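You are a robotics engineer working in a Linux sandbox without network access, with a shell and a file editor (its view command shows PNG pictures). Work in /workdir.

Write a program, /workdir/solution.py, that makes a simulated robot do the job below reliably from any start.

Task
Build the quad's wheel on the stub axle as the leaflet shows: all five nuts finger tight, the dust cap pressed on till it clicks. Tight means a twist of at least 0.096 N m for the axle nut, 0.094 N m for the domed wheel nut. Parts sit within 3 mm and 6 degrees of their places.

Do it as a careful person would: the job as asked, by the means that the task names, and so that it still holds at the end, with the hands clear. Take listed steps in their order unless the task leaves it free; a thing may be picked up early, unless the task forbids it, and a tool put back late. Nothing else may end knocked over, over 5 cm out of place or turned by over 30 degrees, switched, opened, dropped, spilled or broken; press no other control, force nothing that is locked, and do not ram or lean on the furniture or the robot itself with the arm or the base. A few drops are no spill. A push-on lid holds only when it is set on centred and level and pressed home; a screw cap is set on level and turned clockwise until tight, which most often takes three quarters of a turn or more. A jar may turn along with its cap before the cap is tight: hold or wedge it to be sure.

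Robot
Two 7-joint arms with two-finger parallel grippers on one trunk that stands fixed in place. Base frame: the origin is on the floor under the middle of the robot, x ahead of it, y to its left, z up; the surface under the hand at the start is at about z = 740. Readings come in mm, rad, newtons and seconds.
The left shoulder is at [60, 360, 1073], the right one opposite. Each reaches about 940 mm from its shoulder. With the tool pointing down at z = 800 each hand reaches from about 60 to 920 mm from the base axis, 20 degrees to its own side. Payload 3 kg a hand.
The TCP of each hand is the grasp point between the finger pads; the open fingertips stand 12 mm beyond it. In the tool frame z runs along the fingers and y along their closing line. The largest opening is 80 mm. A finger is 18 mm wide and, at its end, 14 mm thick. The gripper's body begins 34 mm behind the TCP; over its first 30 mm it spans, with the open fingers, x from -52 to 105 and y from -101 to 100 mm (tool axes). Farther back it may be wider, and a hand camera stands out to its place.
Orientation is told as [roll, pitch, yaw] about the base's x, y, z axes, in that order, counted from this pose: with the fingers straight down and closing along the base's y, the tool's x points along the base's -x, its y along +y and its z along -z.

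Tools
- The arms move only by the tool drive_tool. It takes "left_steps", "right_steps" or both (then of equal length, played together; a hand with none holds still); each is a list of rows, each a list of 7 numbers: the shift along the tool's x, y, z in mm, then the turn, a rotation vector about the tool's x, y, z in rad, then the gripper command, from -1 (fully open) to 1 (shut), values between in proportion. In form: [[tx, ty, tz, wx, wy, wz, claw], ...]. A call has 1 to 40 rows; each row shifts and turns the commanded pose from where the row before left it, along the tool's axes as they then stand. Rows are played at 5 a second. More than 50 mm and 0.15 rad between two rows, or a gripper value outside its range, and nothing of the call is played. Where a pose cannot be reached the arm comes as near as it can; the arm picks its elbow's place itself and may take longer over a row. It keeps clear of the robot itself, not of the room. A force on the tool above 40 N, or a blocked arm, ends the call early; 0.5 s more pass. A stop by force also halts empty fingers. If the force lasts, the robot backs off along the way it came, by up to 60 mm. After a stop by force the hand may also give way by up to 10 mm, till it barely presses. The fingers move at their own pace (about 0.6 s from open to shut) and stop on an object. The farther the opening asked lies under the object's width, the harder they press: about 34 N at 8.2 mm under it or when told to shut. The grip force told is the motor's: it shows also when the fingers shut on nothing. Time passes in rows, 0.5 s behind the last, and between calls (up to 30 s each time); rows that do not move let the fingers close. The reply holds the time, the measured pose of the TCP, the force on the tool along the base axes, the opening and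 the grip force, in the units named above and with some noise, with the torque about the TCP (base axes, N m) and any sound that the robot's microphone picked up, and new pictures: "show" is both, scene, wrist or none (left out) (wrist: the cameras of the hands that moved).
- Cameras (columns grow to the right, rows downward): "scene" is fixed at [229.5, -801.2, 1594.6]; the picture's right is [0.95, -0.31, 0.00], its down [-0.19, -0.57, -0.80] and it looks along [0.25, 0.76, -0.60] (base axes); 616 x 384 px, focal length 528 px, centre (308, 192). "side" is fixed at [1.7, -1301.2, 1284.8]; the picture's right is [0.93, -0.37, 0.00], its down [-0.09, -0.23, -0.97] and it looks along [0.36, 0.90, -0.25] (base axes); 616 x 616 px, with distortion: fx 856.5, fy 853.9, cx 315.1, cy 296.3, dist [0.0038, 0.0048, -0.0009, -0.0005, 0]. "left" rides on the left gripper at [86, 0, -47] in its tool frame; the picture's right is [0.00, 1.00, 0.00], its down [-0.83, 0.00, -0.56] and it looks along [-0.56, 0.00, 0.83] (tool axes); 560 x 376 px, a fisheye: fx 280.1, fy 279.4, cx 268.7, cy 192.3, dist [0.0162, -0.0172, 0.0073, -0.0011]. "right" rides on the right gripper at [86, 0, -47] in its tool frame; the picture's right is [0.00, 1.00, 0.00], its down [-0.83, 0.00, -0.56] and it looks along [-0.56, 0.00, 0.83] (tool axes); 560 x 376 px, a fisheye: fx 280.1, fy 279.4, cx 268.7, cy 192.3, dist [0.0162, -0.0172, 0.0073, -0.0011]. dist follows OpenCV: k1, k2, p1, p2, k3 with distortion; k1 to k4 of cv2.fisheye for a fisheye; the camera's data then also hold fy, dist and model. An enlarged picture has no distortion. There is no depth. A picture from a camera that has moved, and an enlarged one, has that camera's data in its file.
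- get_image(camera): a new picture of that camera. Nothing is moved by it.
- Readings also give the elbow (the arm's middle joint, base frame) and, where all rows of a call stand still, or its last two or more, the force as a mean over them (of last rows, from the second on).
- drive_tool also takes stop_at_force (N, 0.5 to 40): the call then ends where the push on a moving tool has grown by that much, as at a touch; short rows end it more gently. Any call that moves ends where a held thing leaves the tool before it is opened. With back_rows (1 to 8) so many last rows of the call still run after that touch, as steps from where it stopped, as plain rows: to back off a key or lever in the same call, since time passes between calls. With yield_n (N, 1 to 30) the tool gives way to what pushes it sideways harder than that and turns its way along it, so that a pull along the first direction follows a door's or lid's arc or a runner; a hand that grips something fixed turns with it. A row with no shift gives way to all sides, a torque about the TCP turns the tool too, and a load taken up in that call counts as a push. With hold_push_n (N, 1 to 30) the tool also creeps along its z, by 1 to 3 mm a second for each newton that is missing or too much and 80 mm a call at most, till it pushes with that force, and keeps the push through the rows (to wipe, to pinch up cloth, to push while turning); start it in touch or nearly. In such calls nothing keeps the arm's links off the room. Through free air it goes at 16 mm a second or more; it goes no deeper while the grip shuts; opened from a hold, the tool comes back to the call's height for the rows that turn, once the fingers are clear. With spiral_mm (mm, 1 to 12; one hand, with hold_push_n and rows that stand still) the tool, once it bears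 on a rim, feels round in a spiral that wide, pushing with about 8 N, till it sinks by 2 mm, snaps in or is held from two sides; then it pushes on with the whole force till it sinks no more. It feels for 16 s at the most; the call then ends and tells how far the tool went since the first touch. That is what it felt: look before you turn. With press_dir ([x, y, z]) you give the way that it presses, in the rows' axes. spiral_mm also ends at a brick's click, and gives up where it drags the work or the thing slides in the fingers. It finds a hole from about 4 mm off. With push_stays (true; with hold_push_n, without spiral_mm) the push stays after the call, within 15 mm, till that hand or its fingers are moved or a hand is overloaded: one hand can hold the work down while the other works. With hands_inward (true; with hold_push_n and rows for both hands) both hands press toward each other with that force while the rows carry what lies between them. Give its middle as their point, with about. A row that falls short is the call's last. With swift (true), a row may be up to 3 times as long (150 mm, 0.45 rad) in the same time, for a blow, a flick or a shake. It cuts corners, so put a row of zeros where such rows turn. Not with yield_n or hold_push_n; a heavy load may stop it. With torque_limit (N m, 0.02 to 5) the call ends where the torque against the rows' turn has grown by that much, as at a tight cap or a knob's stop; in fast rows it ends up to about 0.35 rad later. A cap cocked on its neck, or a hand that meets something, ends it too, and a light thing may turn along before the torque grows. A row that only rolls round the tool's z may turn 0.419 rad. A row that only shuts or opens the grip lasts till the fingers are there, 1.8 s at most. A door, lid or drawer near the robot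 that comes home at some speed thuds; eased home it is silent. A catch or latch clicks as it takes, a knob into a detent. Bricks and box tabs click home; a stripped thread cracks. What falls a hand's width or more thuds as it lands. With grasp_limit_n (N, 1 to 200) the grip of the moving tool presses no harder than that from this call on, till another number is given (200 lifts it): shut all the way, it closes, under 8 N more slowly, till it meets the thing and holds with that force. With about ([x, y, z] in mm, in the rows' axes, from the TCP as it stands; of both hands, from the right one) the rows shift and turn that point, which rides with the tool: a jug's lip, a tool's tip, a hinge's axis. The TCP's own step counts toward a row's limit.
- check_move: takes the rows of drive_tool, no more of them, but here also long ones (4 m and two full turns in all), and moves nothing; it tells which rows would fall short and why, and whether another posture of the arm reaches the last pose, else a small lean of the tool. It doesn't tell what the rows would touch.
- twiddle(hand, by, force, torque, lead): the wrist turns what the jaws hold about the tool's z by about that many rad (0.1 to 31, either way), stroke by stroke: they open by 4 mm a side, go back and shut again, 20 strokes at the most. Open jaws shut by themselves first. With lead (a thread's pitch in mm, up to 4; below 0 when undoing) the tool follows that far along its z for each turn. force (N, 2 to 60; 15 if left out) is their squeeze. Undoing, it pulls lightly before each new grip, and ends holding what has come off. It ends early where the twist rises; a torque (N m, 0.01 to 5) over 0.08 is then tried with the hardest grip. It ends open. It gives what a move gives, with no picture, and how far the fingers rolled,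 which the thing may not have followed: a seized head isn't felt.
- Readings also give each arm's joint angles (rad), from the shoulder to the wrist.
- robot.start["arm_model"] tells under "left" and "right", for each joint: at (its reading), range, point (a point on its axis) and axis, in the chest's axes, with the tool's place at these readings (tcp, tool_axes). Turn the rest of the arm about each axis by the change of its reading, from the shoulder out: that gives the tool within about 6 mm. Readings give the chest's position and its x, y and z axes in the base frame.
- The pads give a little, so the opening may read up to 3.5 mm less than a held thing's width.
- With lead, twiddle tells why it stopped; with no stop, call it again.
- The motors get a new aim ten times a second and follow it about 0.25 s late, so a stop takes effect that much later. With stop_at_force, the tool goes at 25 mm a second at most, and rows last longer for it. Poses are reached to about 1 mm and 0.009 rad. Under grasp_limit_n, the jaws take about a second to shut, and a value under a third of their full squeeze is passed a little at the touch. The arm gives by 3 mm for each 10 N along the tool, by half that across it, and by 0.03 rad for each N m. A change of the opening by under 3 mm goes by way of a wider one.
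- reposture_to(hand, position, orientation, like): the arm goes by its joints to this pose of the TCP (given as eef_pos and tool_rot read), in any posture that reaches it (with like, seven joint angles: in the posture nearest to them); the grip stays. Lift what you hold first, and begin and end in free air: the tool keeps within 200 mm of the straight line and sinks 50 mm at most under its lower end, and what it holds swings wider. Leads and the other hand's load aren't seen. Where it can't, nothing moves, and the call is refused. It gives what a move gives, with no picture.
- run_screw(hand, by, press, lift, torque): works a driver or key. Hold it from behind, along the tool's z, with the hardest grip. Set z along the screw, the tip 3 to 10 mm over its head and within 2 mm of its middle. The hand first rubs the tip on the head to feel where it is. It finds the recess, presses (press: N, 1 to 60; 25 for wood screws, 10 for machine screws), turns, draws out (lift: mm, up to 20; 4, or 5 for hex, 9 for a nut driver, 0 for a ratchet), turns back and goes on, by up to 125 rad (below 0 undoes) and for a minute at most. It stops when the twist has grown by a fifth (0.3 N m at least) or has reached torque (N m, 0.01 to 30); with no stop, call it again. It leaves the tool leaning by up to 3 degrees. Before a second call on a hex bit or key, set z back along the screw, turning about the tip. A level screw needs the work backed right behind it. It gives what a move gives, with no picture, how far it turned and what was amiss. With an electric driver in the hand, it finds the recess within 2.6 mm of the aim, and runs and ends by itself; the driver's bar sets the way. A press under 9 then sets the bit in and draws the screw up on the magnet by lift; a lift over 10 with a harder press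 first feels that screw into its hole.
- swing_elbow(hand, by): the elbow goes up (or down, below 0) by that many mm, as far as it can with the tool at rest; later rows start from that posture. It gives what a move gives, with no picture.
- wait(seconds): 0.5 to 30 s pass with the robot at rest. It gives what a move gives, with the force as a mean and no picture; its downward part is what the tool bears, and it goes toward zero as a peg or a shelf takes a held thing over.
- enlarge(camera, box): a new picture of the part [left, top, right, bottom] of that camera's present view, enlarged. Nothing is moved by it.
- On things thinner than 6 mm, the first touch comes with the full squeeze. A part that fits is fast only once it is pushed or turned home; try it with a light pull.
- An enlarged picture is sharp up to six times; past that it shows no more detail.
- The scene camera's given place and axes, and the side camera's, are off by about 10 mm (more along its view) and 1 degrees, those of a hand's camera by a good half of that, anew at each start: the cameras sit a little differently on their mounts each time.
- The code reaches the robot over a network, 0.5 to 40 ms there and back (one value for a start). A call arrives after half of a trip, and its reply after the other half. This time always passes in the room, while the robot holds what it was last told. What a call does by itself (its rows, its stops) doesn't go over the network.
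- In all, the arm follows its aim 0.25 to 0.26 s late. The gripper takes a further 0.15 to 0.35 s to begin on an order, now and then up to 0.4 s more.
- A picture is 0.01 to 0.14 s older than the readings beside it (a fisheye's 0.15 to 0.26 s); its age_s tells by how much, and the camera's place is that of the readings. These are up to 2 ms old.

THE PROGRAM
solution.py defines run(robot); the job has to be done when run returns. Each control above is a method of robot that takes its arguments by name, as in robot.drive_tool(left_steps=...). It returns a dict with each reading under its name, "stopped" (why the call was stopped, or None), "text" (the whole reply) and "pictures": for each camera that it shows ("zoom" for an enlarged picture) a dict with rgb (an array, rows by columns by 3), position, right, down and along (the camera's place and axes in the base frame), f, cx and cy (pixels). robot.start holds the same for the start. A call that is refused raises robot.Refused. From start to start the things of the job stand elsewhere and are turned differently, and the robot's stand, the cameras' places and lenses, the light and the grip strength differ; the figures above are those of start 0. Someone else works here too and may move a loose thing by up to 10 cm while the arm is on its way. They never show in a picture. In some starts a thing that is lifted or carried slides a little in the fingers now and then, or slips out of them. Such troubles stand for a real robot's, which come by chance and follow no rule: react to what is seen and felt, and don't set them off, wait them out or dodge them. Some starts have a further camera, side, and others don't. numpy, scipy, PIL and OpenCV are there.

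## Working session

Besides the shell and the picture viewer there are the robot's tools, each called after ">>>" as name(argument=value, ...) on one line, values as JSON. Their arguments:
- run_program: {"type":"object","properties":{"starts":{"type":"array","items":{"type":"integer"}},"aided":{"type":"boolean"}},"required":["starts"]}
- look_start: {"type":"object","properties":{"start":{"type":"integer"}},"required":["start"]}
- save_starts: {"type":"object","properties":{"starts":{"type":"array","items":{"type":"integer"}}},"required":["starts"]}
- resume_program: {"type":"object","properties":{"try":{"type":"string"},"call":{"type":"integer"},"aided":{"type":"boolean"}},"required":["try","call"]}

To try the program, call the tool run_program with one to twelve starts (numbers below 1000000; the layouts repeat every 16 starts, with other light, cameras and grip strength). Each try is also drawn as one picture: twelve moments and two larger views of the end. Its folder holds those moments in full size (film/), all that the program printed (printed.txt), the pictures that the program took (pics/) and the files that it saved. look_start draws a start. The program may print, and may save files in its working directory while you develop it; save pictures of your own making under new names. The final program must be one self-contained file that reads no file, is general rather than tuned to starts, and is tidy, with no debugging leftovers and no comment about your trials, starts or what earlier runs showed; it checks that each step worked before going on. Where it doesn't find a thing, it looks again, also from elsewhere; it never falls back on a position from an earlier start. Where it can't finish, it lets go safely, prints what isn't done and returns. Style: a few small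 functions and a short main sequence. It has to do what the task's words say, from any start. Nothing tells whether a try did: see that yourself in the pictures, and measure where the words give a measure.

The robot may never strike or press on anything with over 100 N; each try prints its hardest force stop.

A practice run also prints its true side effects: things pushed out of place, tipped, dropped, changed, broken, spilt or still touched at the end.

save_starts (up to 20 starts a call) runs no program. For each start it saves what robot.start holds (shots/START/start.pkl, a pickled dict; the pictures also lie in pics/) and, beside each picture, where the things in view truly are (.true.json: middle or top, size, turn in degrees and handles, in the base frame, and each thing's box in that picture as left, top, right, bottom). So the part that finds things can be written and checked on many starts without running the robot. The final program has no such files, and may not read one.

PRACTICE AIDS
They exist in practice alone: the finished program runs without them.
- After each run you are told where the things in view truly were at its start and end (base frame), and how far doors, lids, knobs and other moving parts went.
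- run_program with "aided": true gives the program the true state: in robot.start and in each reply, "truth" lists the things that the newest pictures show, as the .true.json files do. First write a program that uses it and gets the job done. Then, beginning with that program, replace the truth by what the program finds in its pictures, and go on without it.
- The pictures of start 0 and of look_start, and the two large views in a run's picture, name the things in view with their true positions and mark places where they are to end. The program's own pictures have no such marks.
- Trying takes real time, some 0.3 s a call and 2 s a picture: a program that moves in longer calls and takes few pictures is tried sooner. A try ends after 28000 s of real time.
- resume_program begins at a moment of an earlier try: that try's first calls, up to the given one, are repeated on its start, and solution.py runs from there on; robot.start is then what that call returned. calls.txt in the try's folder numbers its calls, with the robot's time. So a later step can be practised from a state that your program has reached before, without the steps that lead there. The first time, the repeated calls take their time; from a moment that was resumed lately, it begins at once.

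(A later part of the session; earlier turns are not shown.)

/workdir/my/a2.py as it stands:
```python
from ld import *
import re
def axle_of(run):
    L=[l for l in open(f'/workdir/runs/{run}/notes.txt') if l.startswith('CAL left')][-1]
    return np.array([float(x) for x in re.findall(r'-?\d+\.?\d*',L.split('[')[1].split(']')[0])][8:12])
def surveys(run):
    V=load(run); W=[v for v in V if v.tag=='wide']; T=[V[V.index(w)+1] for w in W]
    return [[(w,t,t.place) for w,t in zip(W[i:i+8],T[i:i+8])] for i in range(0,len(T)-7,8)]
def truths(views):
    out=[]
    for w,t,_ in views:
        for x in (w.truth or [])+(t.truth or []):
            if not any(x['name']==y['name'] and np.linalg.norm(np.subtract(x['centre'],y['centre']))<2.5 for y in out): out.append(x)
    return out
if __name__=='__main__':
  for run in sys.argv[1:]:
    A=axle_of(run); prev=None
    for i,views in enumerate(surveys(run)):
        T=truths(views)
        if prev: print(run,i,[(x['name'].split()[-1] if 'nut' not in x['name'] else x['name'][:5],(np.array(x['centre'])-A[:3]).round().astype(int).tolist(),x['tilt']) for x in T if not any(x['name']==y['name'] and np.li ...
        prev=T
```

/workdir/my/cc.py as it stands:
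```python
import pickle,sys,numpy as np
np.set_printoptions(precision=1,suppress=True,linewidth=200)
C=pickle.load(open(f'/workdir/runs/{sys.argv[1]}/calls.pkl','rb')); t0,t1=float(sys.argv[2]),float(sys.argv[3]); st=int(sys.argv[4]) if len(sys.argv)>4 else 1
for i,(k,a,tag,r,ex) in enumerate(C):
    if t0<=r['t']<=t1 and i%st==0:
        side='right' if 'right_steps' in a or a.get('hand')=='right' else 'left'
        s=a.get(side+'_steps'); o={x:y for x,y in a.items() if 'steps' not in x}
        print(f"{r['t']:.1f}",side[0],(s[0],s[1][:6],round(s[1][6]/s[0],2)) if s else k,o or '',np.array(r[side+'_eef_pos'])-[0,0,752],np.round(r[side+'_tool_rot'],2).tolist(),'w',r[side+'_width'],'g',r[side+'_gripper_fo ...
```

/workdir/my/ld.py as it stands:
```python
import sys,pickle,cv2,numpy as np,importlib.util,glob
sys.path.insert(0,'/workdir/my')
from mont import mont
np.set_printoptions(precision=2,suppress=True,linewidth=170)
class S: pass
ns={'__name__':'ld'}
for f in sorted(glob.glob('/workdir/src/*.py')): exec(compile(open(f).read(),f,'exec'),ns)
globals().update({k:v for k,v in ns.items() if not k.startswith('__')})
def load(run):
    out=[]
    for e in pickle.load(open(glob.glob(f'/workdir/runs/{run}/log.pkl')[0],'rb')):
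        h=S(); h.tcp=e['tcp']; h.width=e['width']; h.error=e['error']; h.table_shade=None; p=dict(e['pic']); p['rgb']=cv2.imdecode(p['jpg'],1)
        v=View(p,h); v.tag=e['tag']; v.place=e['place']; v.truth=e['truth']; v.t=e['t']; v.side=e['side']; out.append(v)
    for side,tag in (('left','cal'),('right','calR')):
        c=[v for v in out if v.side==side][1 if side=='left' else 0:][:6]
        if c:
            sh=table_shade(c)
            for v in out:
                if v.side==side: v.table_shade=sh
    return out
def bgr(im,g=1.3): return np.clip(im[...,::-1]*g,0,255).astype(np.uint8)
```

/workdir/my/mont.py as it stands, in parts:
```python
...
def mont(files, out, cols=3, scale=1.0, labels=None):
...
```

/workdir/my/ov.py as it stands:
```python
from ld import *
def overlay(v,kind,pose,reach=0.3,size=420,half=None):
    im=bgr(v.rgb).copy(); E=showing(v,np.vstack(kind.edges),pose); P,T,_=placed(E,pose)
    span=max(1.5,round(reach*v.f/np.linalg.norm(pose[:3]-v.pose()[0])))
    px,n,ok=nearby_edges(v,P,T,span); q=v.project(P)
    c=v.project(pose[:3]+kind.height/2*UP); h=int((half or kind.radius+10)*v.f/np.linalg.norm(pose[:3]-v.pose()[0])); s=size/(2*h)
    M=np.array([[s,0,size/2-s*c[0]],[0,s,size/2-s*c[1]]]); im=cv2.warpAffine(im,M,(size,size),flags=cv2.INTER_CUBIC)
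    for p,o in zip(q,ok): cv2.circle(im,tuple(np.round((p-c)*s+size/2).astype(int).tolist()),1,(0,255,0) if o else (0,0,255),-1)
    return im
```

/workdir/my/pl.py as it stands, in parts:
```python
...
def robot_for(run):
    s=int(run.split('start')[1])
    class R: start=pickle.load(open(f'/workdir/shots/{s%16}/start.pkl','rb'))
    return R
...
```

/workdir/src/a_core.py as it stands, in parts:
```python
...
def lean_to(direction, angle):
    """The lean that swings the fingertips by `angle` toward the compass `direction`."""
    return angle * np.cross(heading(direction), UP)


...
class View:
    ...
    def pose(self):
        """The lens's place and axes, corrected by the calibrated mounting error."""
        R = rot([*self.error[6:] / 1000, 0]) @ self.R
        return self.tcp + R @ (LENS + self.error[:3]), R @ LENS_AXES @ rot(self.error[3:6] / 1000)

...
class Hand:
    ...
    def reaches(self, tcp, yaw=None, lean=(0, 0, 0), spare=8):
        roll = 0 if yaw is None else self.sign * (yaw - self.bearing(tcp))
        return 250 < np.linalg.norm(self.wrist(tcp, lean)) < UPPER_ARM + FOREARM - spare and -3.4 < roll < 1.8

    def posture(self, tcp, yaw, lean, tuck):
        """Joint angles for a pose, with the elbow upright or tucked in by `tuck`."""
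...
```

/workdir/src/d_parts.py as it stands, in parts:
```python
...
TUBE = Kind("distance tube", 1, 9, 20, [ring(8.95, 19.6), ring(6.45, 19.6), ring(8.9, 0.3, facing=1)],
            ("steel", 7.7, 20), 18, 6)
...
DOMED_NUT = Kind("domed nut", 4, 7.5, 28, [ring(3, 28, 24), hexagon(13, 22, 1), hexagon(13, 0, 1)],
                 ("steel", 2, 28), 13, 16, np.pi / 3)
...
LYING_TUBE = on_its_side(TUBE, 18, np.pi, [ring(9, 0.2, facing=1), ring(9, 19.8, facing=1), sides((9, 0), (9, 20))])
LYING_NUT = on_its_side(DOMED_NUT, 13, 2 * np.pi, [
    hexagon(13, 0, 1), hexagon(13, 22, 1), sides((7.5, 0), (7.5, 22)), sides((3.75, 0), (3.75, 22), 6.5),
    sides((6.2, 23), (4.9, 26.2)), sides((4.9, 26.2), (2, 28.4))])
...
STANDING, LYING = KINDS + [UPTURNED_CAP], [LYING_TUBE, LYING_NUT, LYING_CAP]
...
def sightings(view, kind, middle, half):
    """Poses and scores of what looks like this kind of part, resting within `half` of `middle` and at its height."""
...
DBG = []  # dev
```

View /workdir/my/m1.png

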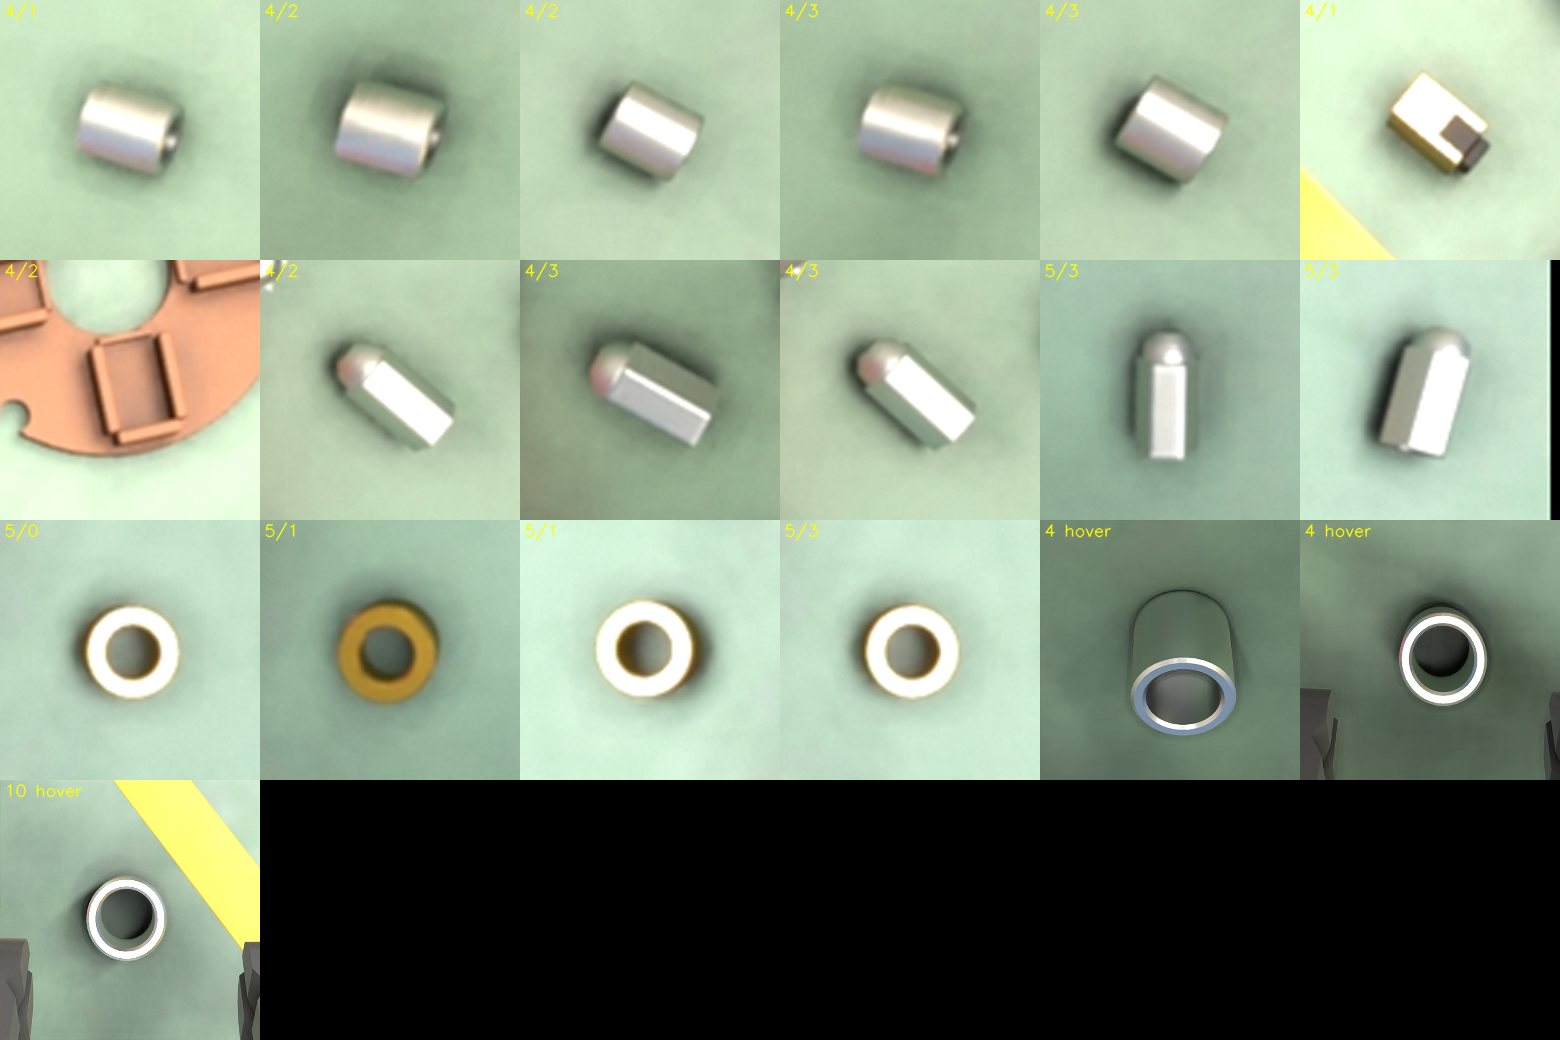

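```bash
cd /workdir && sed -i "s/if t0<=r\['t'\]<=t1/if t0<=r.get('t',-1)<=t1/" my/cc.py && python3 - <<'EOF'
import pickle,numpy as np
np.set_printoptions(precision=2,suppress=True,linewidth=200)
for run,t0,t1 in (('027_start5',203,216),('027_start7',144,158),('027_start10',141,151),('027_start4',175,213)):
    C=pickle.load(open(f'runs/{run}/calls.pkl','rb'))
    side='right' if run.endswith('4') else 'left'
    for k,a,tag,r,ex in C:
        if t0<=r.get('t',-1)<=t1: print(run,round(r['t'],1),k,np.array(r[side+'_eef_pos']),np.array(r[side+'_tool_rot']),np.array(r[side+'_joint angles']),r[side+'_elbow'],ex[:400])
st=pickle.load(open('shots/0/start.pkl','rb'))
print(st['arm_model']['left']['range'],st['arm_model']['right']['range'])
EOF
ls runs/027_start7/film | head -20
```

```text
027_start5 203.2 drive_tool [ 688.2  245.4 1020.2] [ 0.    0.   -0.18] [ 0.52  0.34 -0.38  1.78  0.14  1.05 -0.09] [231.1, 298.9, 1346.1] 
027_start5 207.9 reposture_to [687.4 245.2 915.5] [ 0.   -0.    2.96] [ 0.04  0.46  0.15  1.86 -0.09  0.83 -3.09] [270.9, 341.0, 1320.4] 
027_start5 210.6 drive_tool [669.4 244.9 915.3] [-0.    0.1   2.95] [-0.93  0.98  1.31  1.94 -1.13  1.08 -2.49] [284.2, 536.0, 1230.7] the left forearm leant on something, up to 88 N | stops so far: 1 | stopped in row 3 (left hand): the arm was blocked (forearm on something outside); the commanded pose is now the measured one
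027_start5 211.3 drive_tool [667.3 242.2 914.5] [-0.    0.1   2.95] [-0.94  0.98  1.31  1.95 -1.14  1.07 -2.48] [284.6, 535.4, 1232.2] the left forearm leant on something, up to 30 N | stops so far: 2 | stopped in row 2 (left hand): the arm was blocked; the commanded pose is now the measured one
027_start5 212.7 drive_tool [667.9 242.4 914.2] [-0.    0.11  2.95] [-0.93  0.98  1.31  1.95 -1.14  1.07 -2.48] [284.6, 535.4, 1232.2] the left forearm leant on something, up to 11 N | stops so far: 2
027_start7 144.4 drive_tool [ 688.1  244.4 1020.1] [ 0.    0.   -0.18] [ 0.5   0.34 -0.36  1.77  0.13  1.06 -0.08] [229.8, 299.7, 1346.2] 
027_start7 149.2 reposture_to [687.9 244.7 915. ] [-0.    0.    2.96] [ 0.04  0.46  0.16  1.86 -0.1   0.83 -3.08] [275.5, 339.3, 1320.3] 
027_start7 153.6 drive_tool [667.8 256.1 918.6] [-0.04  0.1   2.98] [-0.94  0.9   1.28  1.96 -1.1   1.05 -2.47] [278.9, 523.6, 1249.0] the left forearm leant on something, up to 137 N | hardest press of base, trunk or arm so far: 93 N | stops so far: 1 | stopped in row 3 (left hand): the arm was blocked; the commanded pose is now the measured one
027_start7 154.5 drive_tool [662.3 264.1 918. ] [-0.05  0.13  2.99] [-0.97  0.88  1.28  2.   -1.12  1.01 -2.44] [270.4, 526.4, 1257.2] the left forearm leant on something, up to 43 N | hardest press of base, trunk or arm so far: 93 N | stops so far: 2 | stopped in row 3 (left hand): the arm was blocked (forearm on something outside); the commanded pose is now the measured one
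027_start7 156.2 drive_tool [662.4 264.1 918.1] [-0.05  0.13  2.99] [-0.97  0.88  1.28  2.   -1.12  1.01 -2.44] [270.4, 526.4, 1257.2] the left forearm leant on something, up to 9 N | hardest press of base, trunk or arm so far: 93 N | stops so far: 2
027_start10 141.1 drive_tool [ 638.3  295.1 1020.3] [ 0.   -0.   -0.11] [ 0.48  0.16 -0.38  2.01  0.07  0.98 -0.05] [184.2, 326.9, 1370.2] 
027_start10 145.9 reposture_to [637.4 294.9 914.9] [-0.    0.    3.03] [-0.01  0.31  0.13  2.1  -0.06  0.74 -3.1 ] [233.9, 349.5, 1347.0] 
027_start10 148.4 drive_tool [577.6 -43.6 915.8] [0.   0.82 2.48] [ 0.58  0.48  0.11  2.26  0.1  -0.42 -3.26] [239.4, 229.0, 1314.0] 
027_start10 149.9 drive_tool [575.9 -44.1 826.7] [0.   0.82 2.48] [ 0.65  0.72  0.01  2.17  0.01 -0.57 -3.15] [273.7, 194.3, 1255.9] left hand out of reach, approached as far as the arm can: row 5 (row 5: joint 6 at its end (1 is at the shoulder); short by 14.0 mm and 0.0 rad)
027_start10 150.8 drive_tool [576.6 -44.7 822.4] [0.   0.82 2.48] [ 0.66  0.73  0.01  2.17  0.01 -0.58 -3.15] [277.7, 195.2, 1254.2] left hand out of reach, approached as far as the arm can: row 1 (row 1: joint 6 at its end (1 is at the shoulder); short by 6.0 mm and 0.0 rad)
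027_start4 177.0 drive_tool [ 329.8 -400.4 1087.4] [ 0.01 -0.01  0.14] [-0.22 -0.95  0.05  2.81  0.05  1.28 -0.34] [-143.0, -313.3, 1324.5] 
027_start4 181.4 reposture_to [ 330.1 -399.7 1089.8] [0. 0. 3.] [-0.1  -0.94 -0.04  2.8  -0.04  1.29 -3.11] [-144.8, -342.9, 1322.6] 
027_start4 186.4 drive_tool [599.9 -90.9 915.9] [-0.    0.82 -2.68] [ 2.29 -0.91 -1.89  2.24 -2.25  0.53 -1.6 ] [292.6, -509.1, 1247.1] 
027_start4 188.5 drive_tool [600.5 -88.2 812.9] [ 0.01  0.82 -2.67] [ 2.4  -1.13 -2.06  2.16 -2.54  0.61 -1.5 ] [332.2, -507.1, 1176.9] 
027_start4 189.8 drive_tool [600.4 -89.1 785. ] [-0.    0.82 -2.68] [ 2.42 -1.19 -2.09  2.13 -2.61  0.63 -1.48] [337.7, -508.6, 1155.1] 
027_start4 191.2 drive_tool [600.  -89.7 771.6] [-0.    0.82 -2.68] [ 2.43 -1.22 -2.11  2.11 -2.64  0.64 -1.47] [344.4, -509.6, 1142.9] 
027_start4 192.6 drive_tool [600.5 -88.6 757.3] [-0.01  0.81 -2.69] [ 2.45 -1.25 -2.13  2.09 -2.65  0.63 -1.46] [346.4, -508.1, 1131.7] 
027_start4 194.3 drive_tool [600.3 -89.  756.1] [-0.    0.82 -2.68] [ 2.44 -1.25 -2.13  2.09 -2.68  0.64 -1.46] [344.4, -510.8, 1132.2] 
027_start4 195.6 drive_tool [599.7 -88.7 755.6] [-0.    0.82 -2.68] [ 2.44 -1.25 -2.13  2.09 -2.68  0.64 -1.46] [344.4, -510.8, 1132.2] 
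027_start4 196.6 drive_tool [600.  -89.2 766.2] [-0.    0.82 -2.68] [ 2.44 -1.23 -2.12  2.11 -2.65  0.64 -1.46] [345.8, -508.0, 1140.8] 
027_start4 197.9 drive_tool [599.6 -88.7 860.7] [-0.    0.82 -2.68] [ 2.35 -1.02 -1.98  2.2  -2.42  0.58 -1.53] [315.7, -511.6, 1208.7] 
027_start4 198.8 drive_tool [600.7 -88.5 915.3] [-0.    0.82 -2.68] [ 2.3  -0.9  -1.9   2.23 -2.26  0.53 -1.59] [290.5, -505.7, 1247.3] 
027_start4 204.5 drive_tool [606.3 -86.4 914.4] [-0.01 -0.56  0.48] [ 2.22 -1.41 -1.65  2.21 -1.95  1.05  0.96] [316.6, -561.7, 1119.8] 
027_start4 206.7 drive_tool [607.4 -84.6 778.6] [ 0.   -0.56  0.47] [ 2.32 -1.48 -1.93  2.1  -2.2   0.88  1.08] [329.9, -539.9, 1073.8] 
027_start4 208.2 drive_tool [607.5 -84.8 769.2] [-0.01 -0.56  0.48] [ 2.36 -1.43 -1.97  2.08 -2.2   0.83  1.12] [338.7, -531.0, 1085.1] 
027_start4 209.8 drive_tool [607.7 -85.1 762. ] [-0.01 -0.56  0.48] [ 2.36 -1.44 -1.98  2.07 -2.21  0.83  1.13] [340.1, -531.5, 1081.2] stopped in row 6 (right hand): the force on the tool changed by as much as was asked; the commanded pose now lies on the row's line, as far along as the tool got
027_start4 211.2 drive_tool [607.7 -85.1 762. ] [-0.01 -0.56  0.48] [ 2.37 -1.44 -1.98  2.07 -2.21  0.83  1.13] [340.1, -531.5, 1081.2] 
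027_start4 212.3 drive_tool [607.4 -85.4 792.3] [-0.01 -0.56  0.47] [ 2.34 -1.4  -1.93  2.11 -2.15  0.84  1.11] [335.2, -534.1, 1098.7] 
[[-2.86234, 2.86234], [-1.72788, 1.72788], [-2.86234, 2.86234], [0.10472, 3.03687], [-2.86234, 2.86234], [-0.57596, 3.12414], [-3.64774, 2.07694]] [[-2.86234, 2.86234], [-1.72788, 1.72788], [-2.86234, 2.86234], [0.10472, 3.03687], [-2.86234, 2.86234], [-0.57596, 3.12414], [-3.64774, 2.07694]]
00_0s.png
01_18s.png
02_35s.png
03_57s.png
04_77s.png
05_97s.png
06_144s.png
07_174s.png
08_235s.png
09_277s.png
10_336s.png
11_336s.png
```

View /workdir/runs/027_start7/film.png

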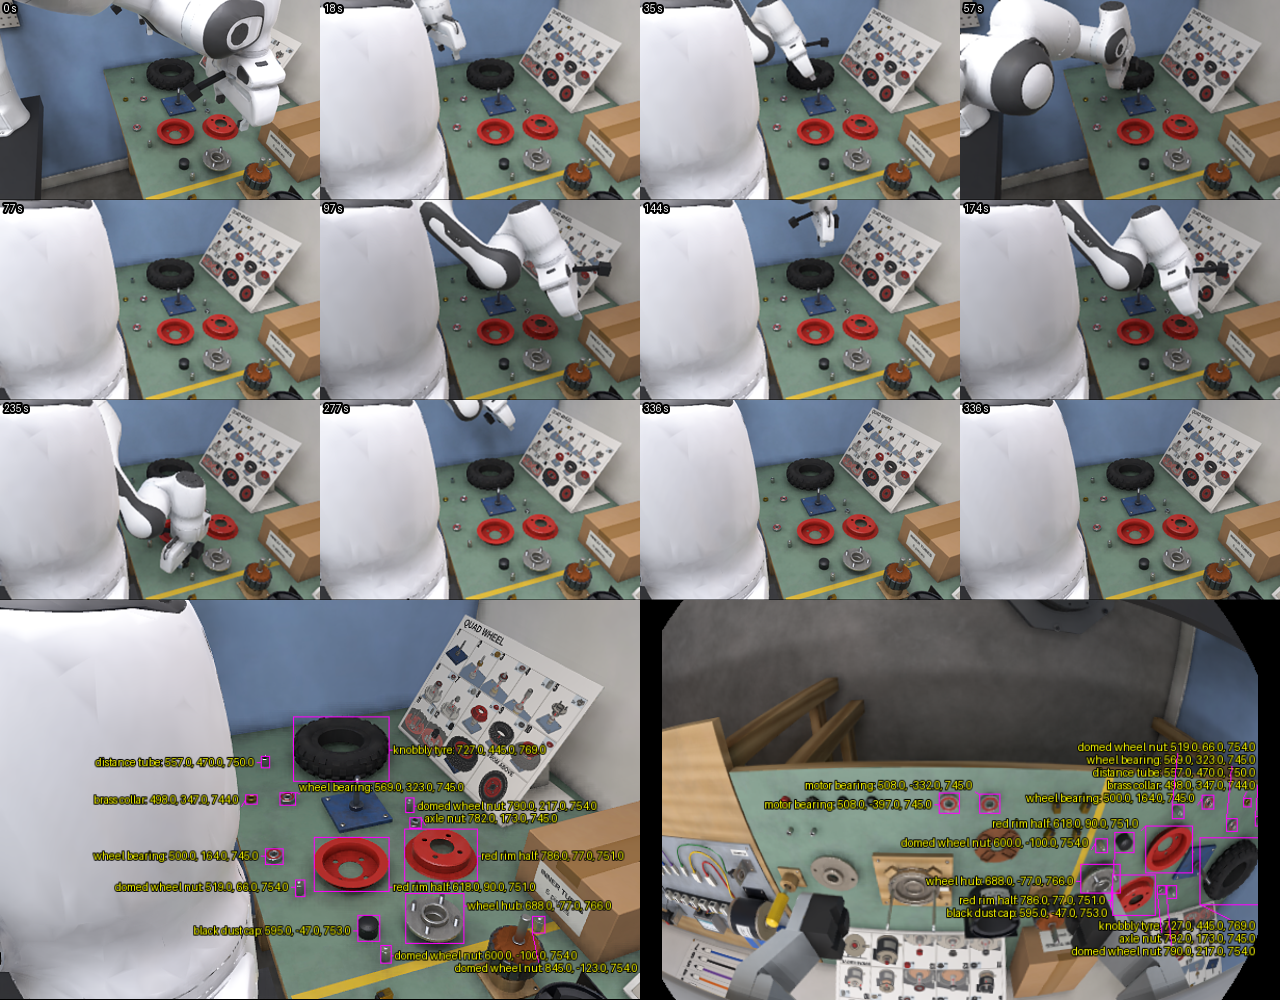

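```bash
cd /workdir/my && cat > b2.py <<'EOF'
from pl import *
R=robot_for('x_start0'); h=Hand(R,'left'); print(h.shoulder,[ (s,np.add(pickle.load(open(f'/workdir/shots/{s}/start.pkl','rb'))['chest position'],0).round().tolist()) for s in range(0,16,3)])
for z in (756,915):
  for L in (0.82,0.7,0.56,0.38,0.25,0,-0.56,-0.82):
    o=[]
    for d in range(350,901,50):
        tcp=h.shoulder*[1,1,0]+[d,0,z]; ln=lean_to(0,L)
        o.append(f"{h.posture(tcp,0,ln,0)[5]:5.2f}" if h.reaches(tcp,None,ln) else '  -  ')
    print(z,f"{L:5.2f}",' '.join(o))
print('          ',' '.join(f"{d:5d}" for d in range(350,901,50)))
EOF
python3 b2.py; cd ..; python3 - <<'EOF'
import pickle,glob,numpy as np
for f in sorted(glob.glob('runs/02[2-6]*/calls.pkl')):
    C=pickle.load(open(f,'rb')); J=np.array([r['left_joint angles'] for k,a,t,r,e in C if 'left_joint angles' in r and k=='drive_tool']); E=np.array([r['left_elbow'] for k,a,t,r,e in C if 'left_elbow' in r]); JR=np.array([r['right_joint angles'] for k,a,t,r,e in C if 'left_joint angles' in r and k=='drive_tool'])
    print(f.split('/')[1],'j6 min',J[:,5].min(),JR[:,5].min(),'|j3| max',abs(J[:,2]).max(),abs(JR[:,2]).max(),'elbow y max',E[:,1].max(),sum('out of reach' in e for *_,e in C),sum('leant' in e for *_,e in C))
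EOF
```

```text
[  59.9  359.9 1073.1] [(0, [-0.0, -0.0, 1073.0]), (3, [-0.0, -0.0, 1073.0]), (6, [-0.0, 0.0, 1073.0]), (9, [0.0, 0.0, 1073.0]), (12, [-0.0, 0.0, 1073.0]), (15, [-0.0, 0.0, 1073.0])]
756  0.82 -1.47 -1.31 -1.16 -1.03 -0.91 -0.79 -0.67 -0.55 -0.43 -0.29 -0.11   -  
756  0.70 -1.28 -1.12 -0.98 -0.85 -0.73 -0.62 -0.50 -0.39 -0.26 -0.12  0.05   -  
756  0.56 -1.03 -0.88 -0.75 -0.63 -0.51 -0.40 -0.29 -0.18 -0.06  0.08  0.27   -  
756  0.38   -   -0.55 -0.44 -0.33 -0.23 -0.12 -0.02  0.10  0.22  0.37  0.60   -  
756  0.25 -0.44 -0.32 -0.22 -0.12 -0.02  0.08  0.19  0.30  0.43  0.59   -     -  
756  0.00  0.00  0.10  0.19  0.28  0.38  0.47  0.58  0.71  0.86   -     -     -  
756 -0.56  0.82  0.91  1.01  1.11  1.22  1.35  1.53   -     -     -     -     -  
756 -0.82  1.15  1.25  1.35  1.47  1.61  1.81   -     -     -     -     -     -  
915  0.82   -     -   -0.76 -0.68 -0.60 -0.52 -0.43 -0.34 -0.25 -0.14 -0.01  0.18
915  0.70   -     -   -0.54 -0.47 -0.40 -0.33 -0.25 -0.16 -0.07  0.04  0.18  0.38
915  0.56   -     -   -0.28 -0.23 -0.17 -0.10 -0.03  0.06  0.15  0.26  0.40   -  
915  0.38   -     -    0.03  0.07  0.12  0.19  0.26  0.34  0.44  0.56  0.73   -  
915  0.25   -    0.22  0.24  0.28  0.33  0.39  0.46  0.55  0.65  0.78   -     -  
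915  0.00  0.58  0.58  0.61  0.65  0.70  0.77  0.85  0.94  1.07   -     -     -  
915 -0.56  1.22  1.27  1.32  1.39  1.48  1.59  1.74   -     -     -     -     -  
915 -0.82  1.49  1.55  1.63  1.72  1.83  2.00   -     -     -     -     -     -  
             350   400   450   500   550   600   650   700   750   800   850   900
022_start13 j6 min 0.01 0.527 |j3| max 1.025 0.658 elbow y max 464.6 0 2
022_start2 j6 min -0.065 0.489 |j3| max 1.08 0.571 elbow y max 477.0 0 0
022_start3 j6 min 0.019 0.597 |j3| max 1.038 0.799 elbow y max 466.0 0 2
022_start8 j6 min -0.065 0.728 |j3| max 0.97 0.709 elbow y max 493.8 0 0
023_start13 j6 min 0.012 1.304 |j3| max 0.414 0.232 elbow y max 437.7 0 2
023_start2 j6 min -0.068 1.335 |j3| max 0.606 0.344 elbow y max 440.5 0 2
023_start3 j6 min 0.019 1.281 |j3| max 0.422 0.096 elbow y max 438.8 0 2
023_start8 j6 min 0.082 1.292 |j3| max 0.578 0.143 elbow y max 463.7 0 2
024_start1 j6 min -0.195 0.265 |j3| max 0.499 0.351 elbow y max 411.8 0 0
024_start12 j6 min -0.15 0.377 |j3| max 1.065 0.623 elbow y max 456.6 0 0
024_start6 j6 min -0.042 0.803 |j3| max 0.857 0.625 elbow y max 478.3 0 0
024_start9 j6 min -0.234 0.625 |j3| max 0.86 0.625 elbow y max 465.8 0 0
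025_start1 j6 min -0.188 0.213 |j3| max 1.021 0.581 elbow y max 432.1 0 0
025_start12 j6 min -0.147 0.274 |j3| max 0.883 0.506 elbow y max 427.4 0 0
025_start3 j6 min -0.028 0.363 |j3| max 0.761 0.426 elbow y max 378.4 0 0
025_start8 j6 min -0.305 0.616 |j3| max 0.939 0.061 elbow y max 399.7 0 0
026_start0 j6 min -0.33 0.354 |j3| max 0.871 0.241 elbow y max 403.0 0 0
026_start14 j6 min -0.127 0.808 |j3| max 0.553 0.028 elbow y max 404.5 0 0
026_start6 j6 min -0.136 0.803 |j3| max 0.403 0.04 elbow y max 405.9 0 0
026_start9 j6 min -0.103 0.616 |j3| max 0.489 0.051 elbow y max 400.8 0 0
```

```bash
cd /workdir/my && cat > b3.py <<'EOF'
from a2 import *
from ov import overlay
ims=[];lab=[]
for run,ks,kind,p in (('027_start4',(1,2,3),LYING_TUBE,[610,-84,739.9]),('027_start4',(1,),LYING_TUBE,[573,-210,739.9]),('027_start4',(2,),LYING_TUBE,[580,-338,739.9]),('027_start4',(2,3),LYING_NUT,[514,-51,740]),('027_start5',(3,),LYING_NUT,[513,-59,740]),('027_start4',(2,3),DOMED_NUT,[514,-51,740]),('027_start5',(3,),DOMED_NUT,[513,-59,740]),('027_start4',(1,),TUBE,[610,-84,739.9])):
    S=surveys(run); p=np.array(p,float)
    for k in ks:
        for w,t,m in S[k]:
            if abs(p-m)[:2].max()<140:
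                DBG.clear(); F=sightings(t,kind,p,25)
                if not F: print(run,k,kind.name,'none'); continue
                i=np.argmax([f[1] for f in F]); pose,s=F[i]
                print(run,k,kind.name,kind in LYING,pose[:2]-p[:2],round(np.degrees(pose[3])),round(s,2),np.array(DBG[i]))
                ims.append(overlay(t,kind,pose,size=260)); lab.append(f"{s:.2f}")
mont(ims[:30],'m1.png',6,1,lab)
EOF
python3 b3.py
```

```text
027_start4 1 distance tube True [-1.5   1.67] 127 0.65 [0.57 0.69]
027_start4 2 distance tube True [-0.39 -0.57] 118 0.84 [0.61 0.96]
027_start4 2 distance tube True [-2.03  4.2 ] 117 0.61 [0.64 0.59]
027_start4 3 distance tube True [-0.33 -1.02] 116 0.77 [0.57 0.87]
027_start4 3 distance tube True [-1.46  3.27] 117 0.74 [0.68 0.77]
027_start4 1 distance tube True [-0.27 -0.59] 96 0.77 [0.59 0.86]
027_start4 2 distance tube True [ 0.07 -0.31] 55 0.87 [0.63 0.99]
027_start4 2 domed nut True [ 0.29 -0.12] 105 0.81 [0.61 0.9 ]
027_start4 3 domed nut True [ 0.26 -0.82] 106 0.83 [0.61 0.95]
027_start4 3 domed nut True [ 0.63 -0.31] 105 0.82 [0.62 0.92]
027_start5 3 domed nut True [ 0.63 -0.25] 45 0.78 [0.55 0.9 ]
027_start5 3 domed nut True [0.43 0.66] 45 0.8 [0.61 0.9 ]
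027_start4 2 domed nut False [7.77 3.2 ] 19 0.54 [0.42 0.61]
027_start4 3 domed nut False [14.08 -6.71] 46 0.52 [0.37 0.6 ]
027_start4 3 domed nut False [9.44 5.  ] 20 0.53 [0.45 0.58]
027_start5 3 domed nut False [ 11.39 -10.99] 28 0.52 [0.38 0.6 ]
027_start5 3 domed nut False [7.94 3.06] 30 0.49 [0.44 0.52]
027_start4 1 distance tube False [-1.74 -7.12] 0 0.47 [0.26 0.58]
```

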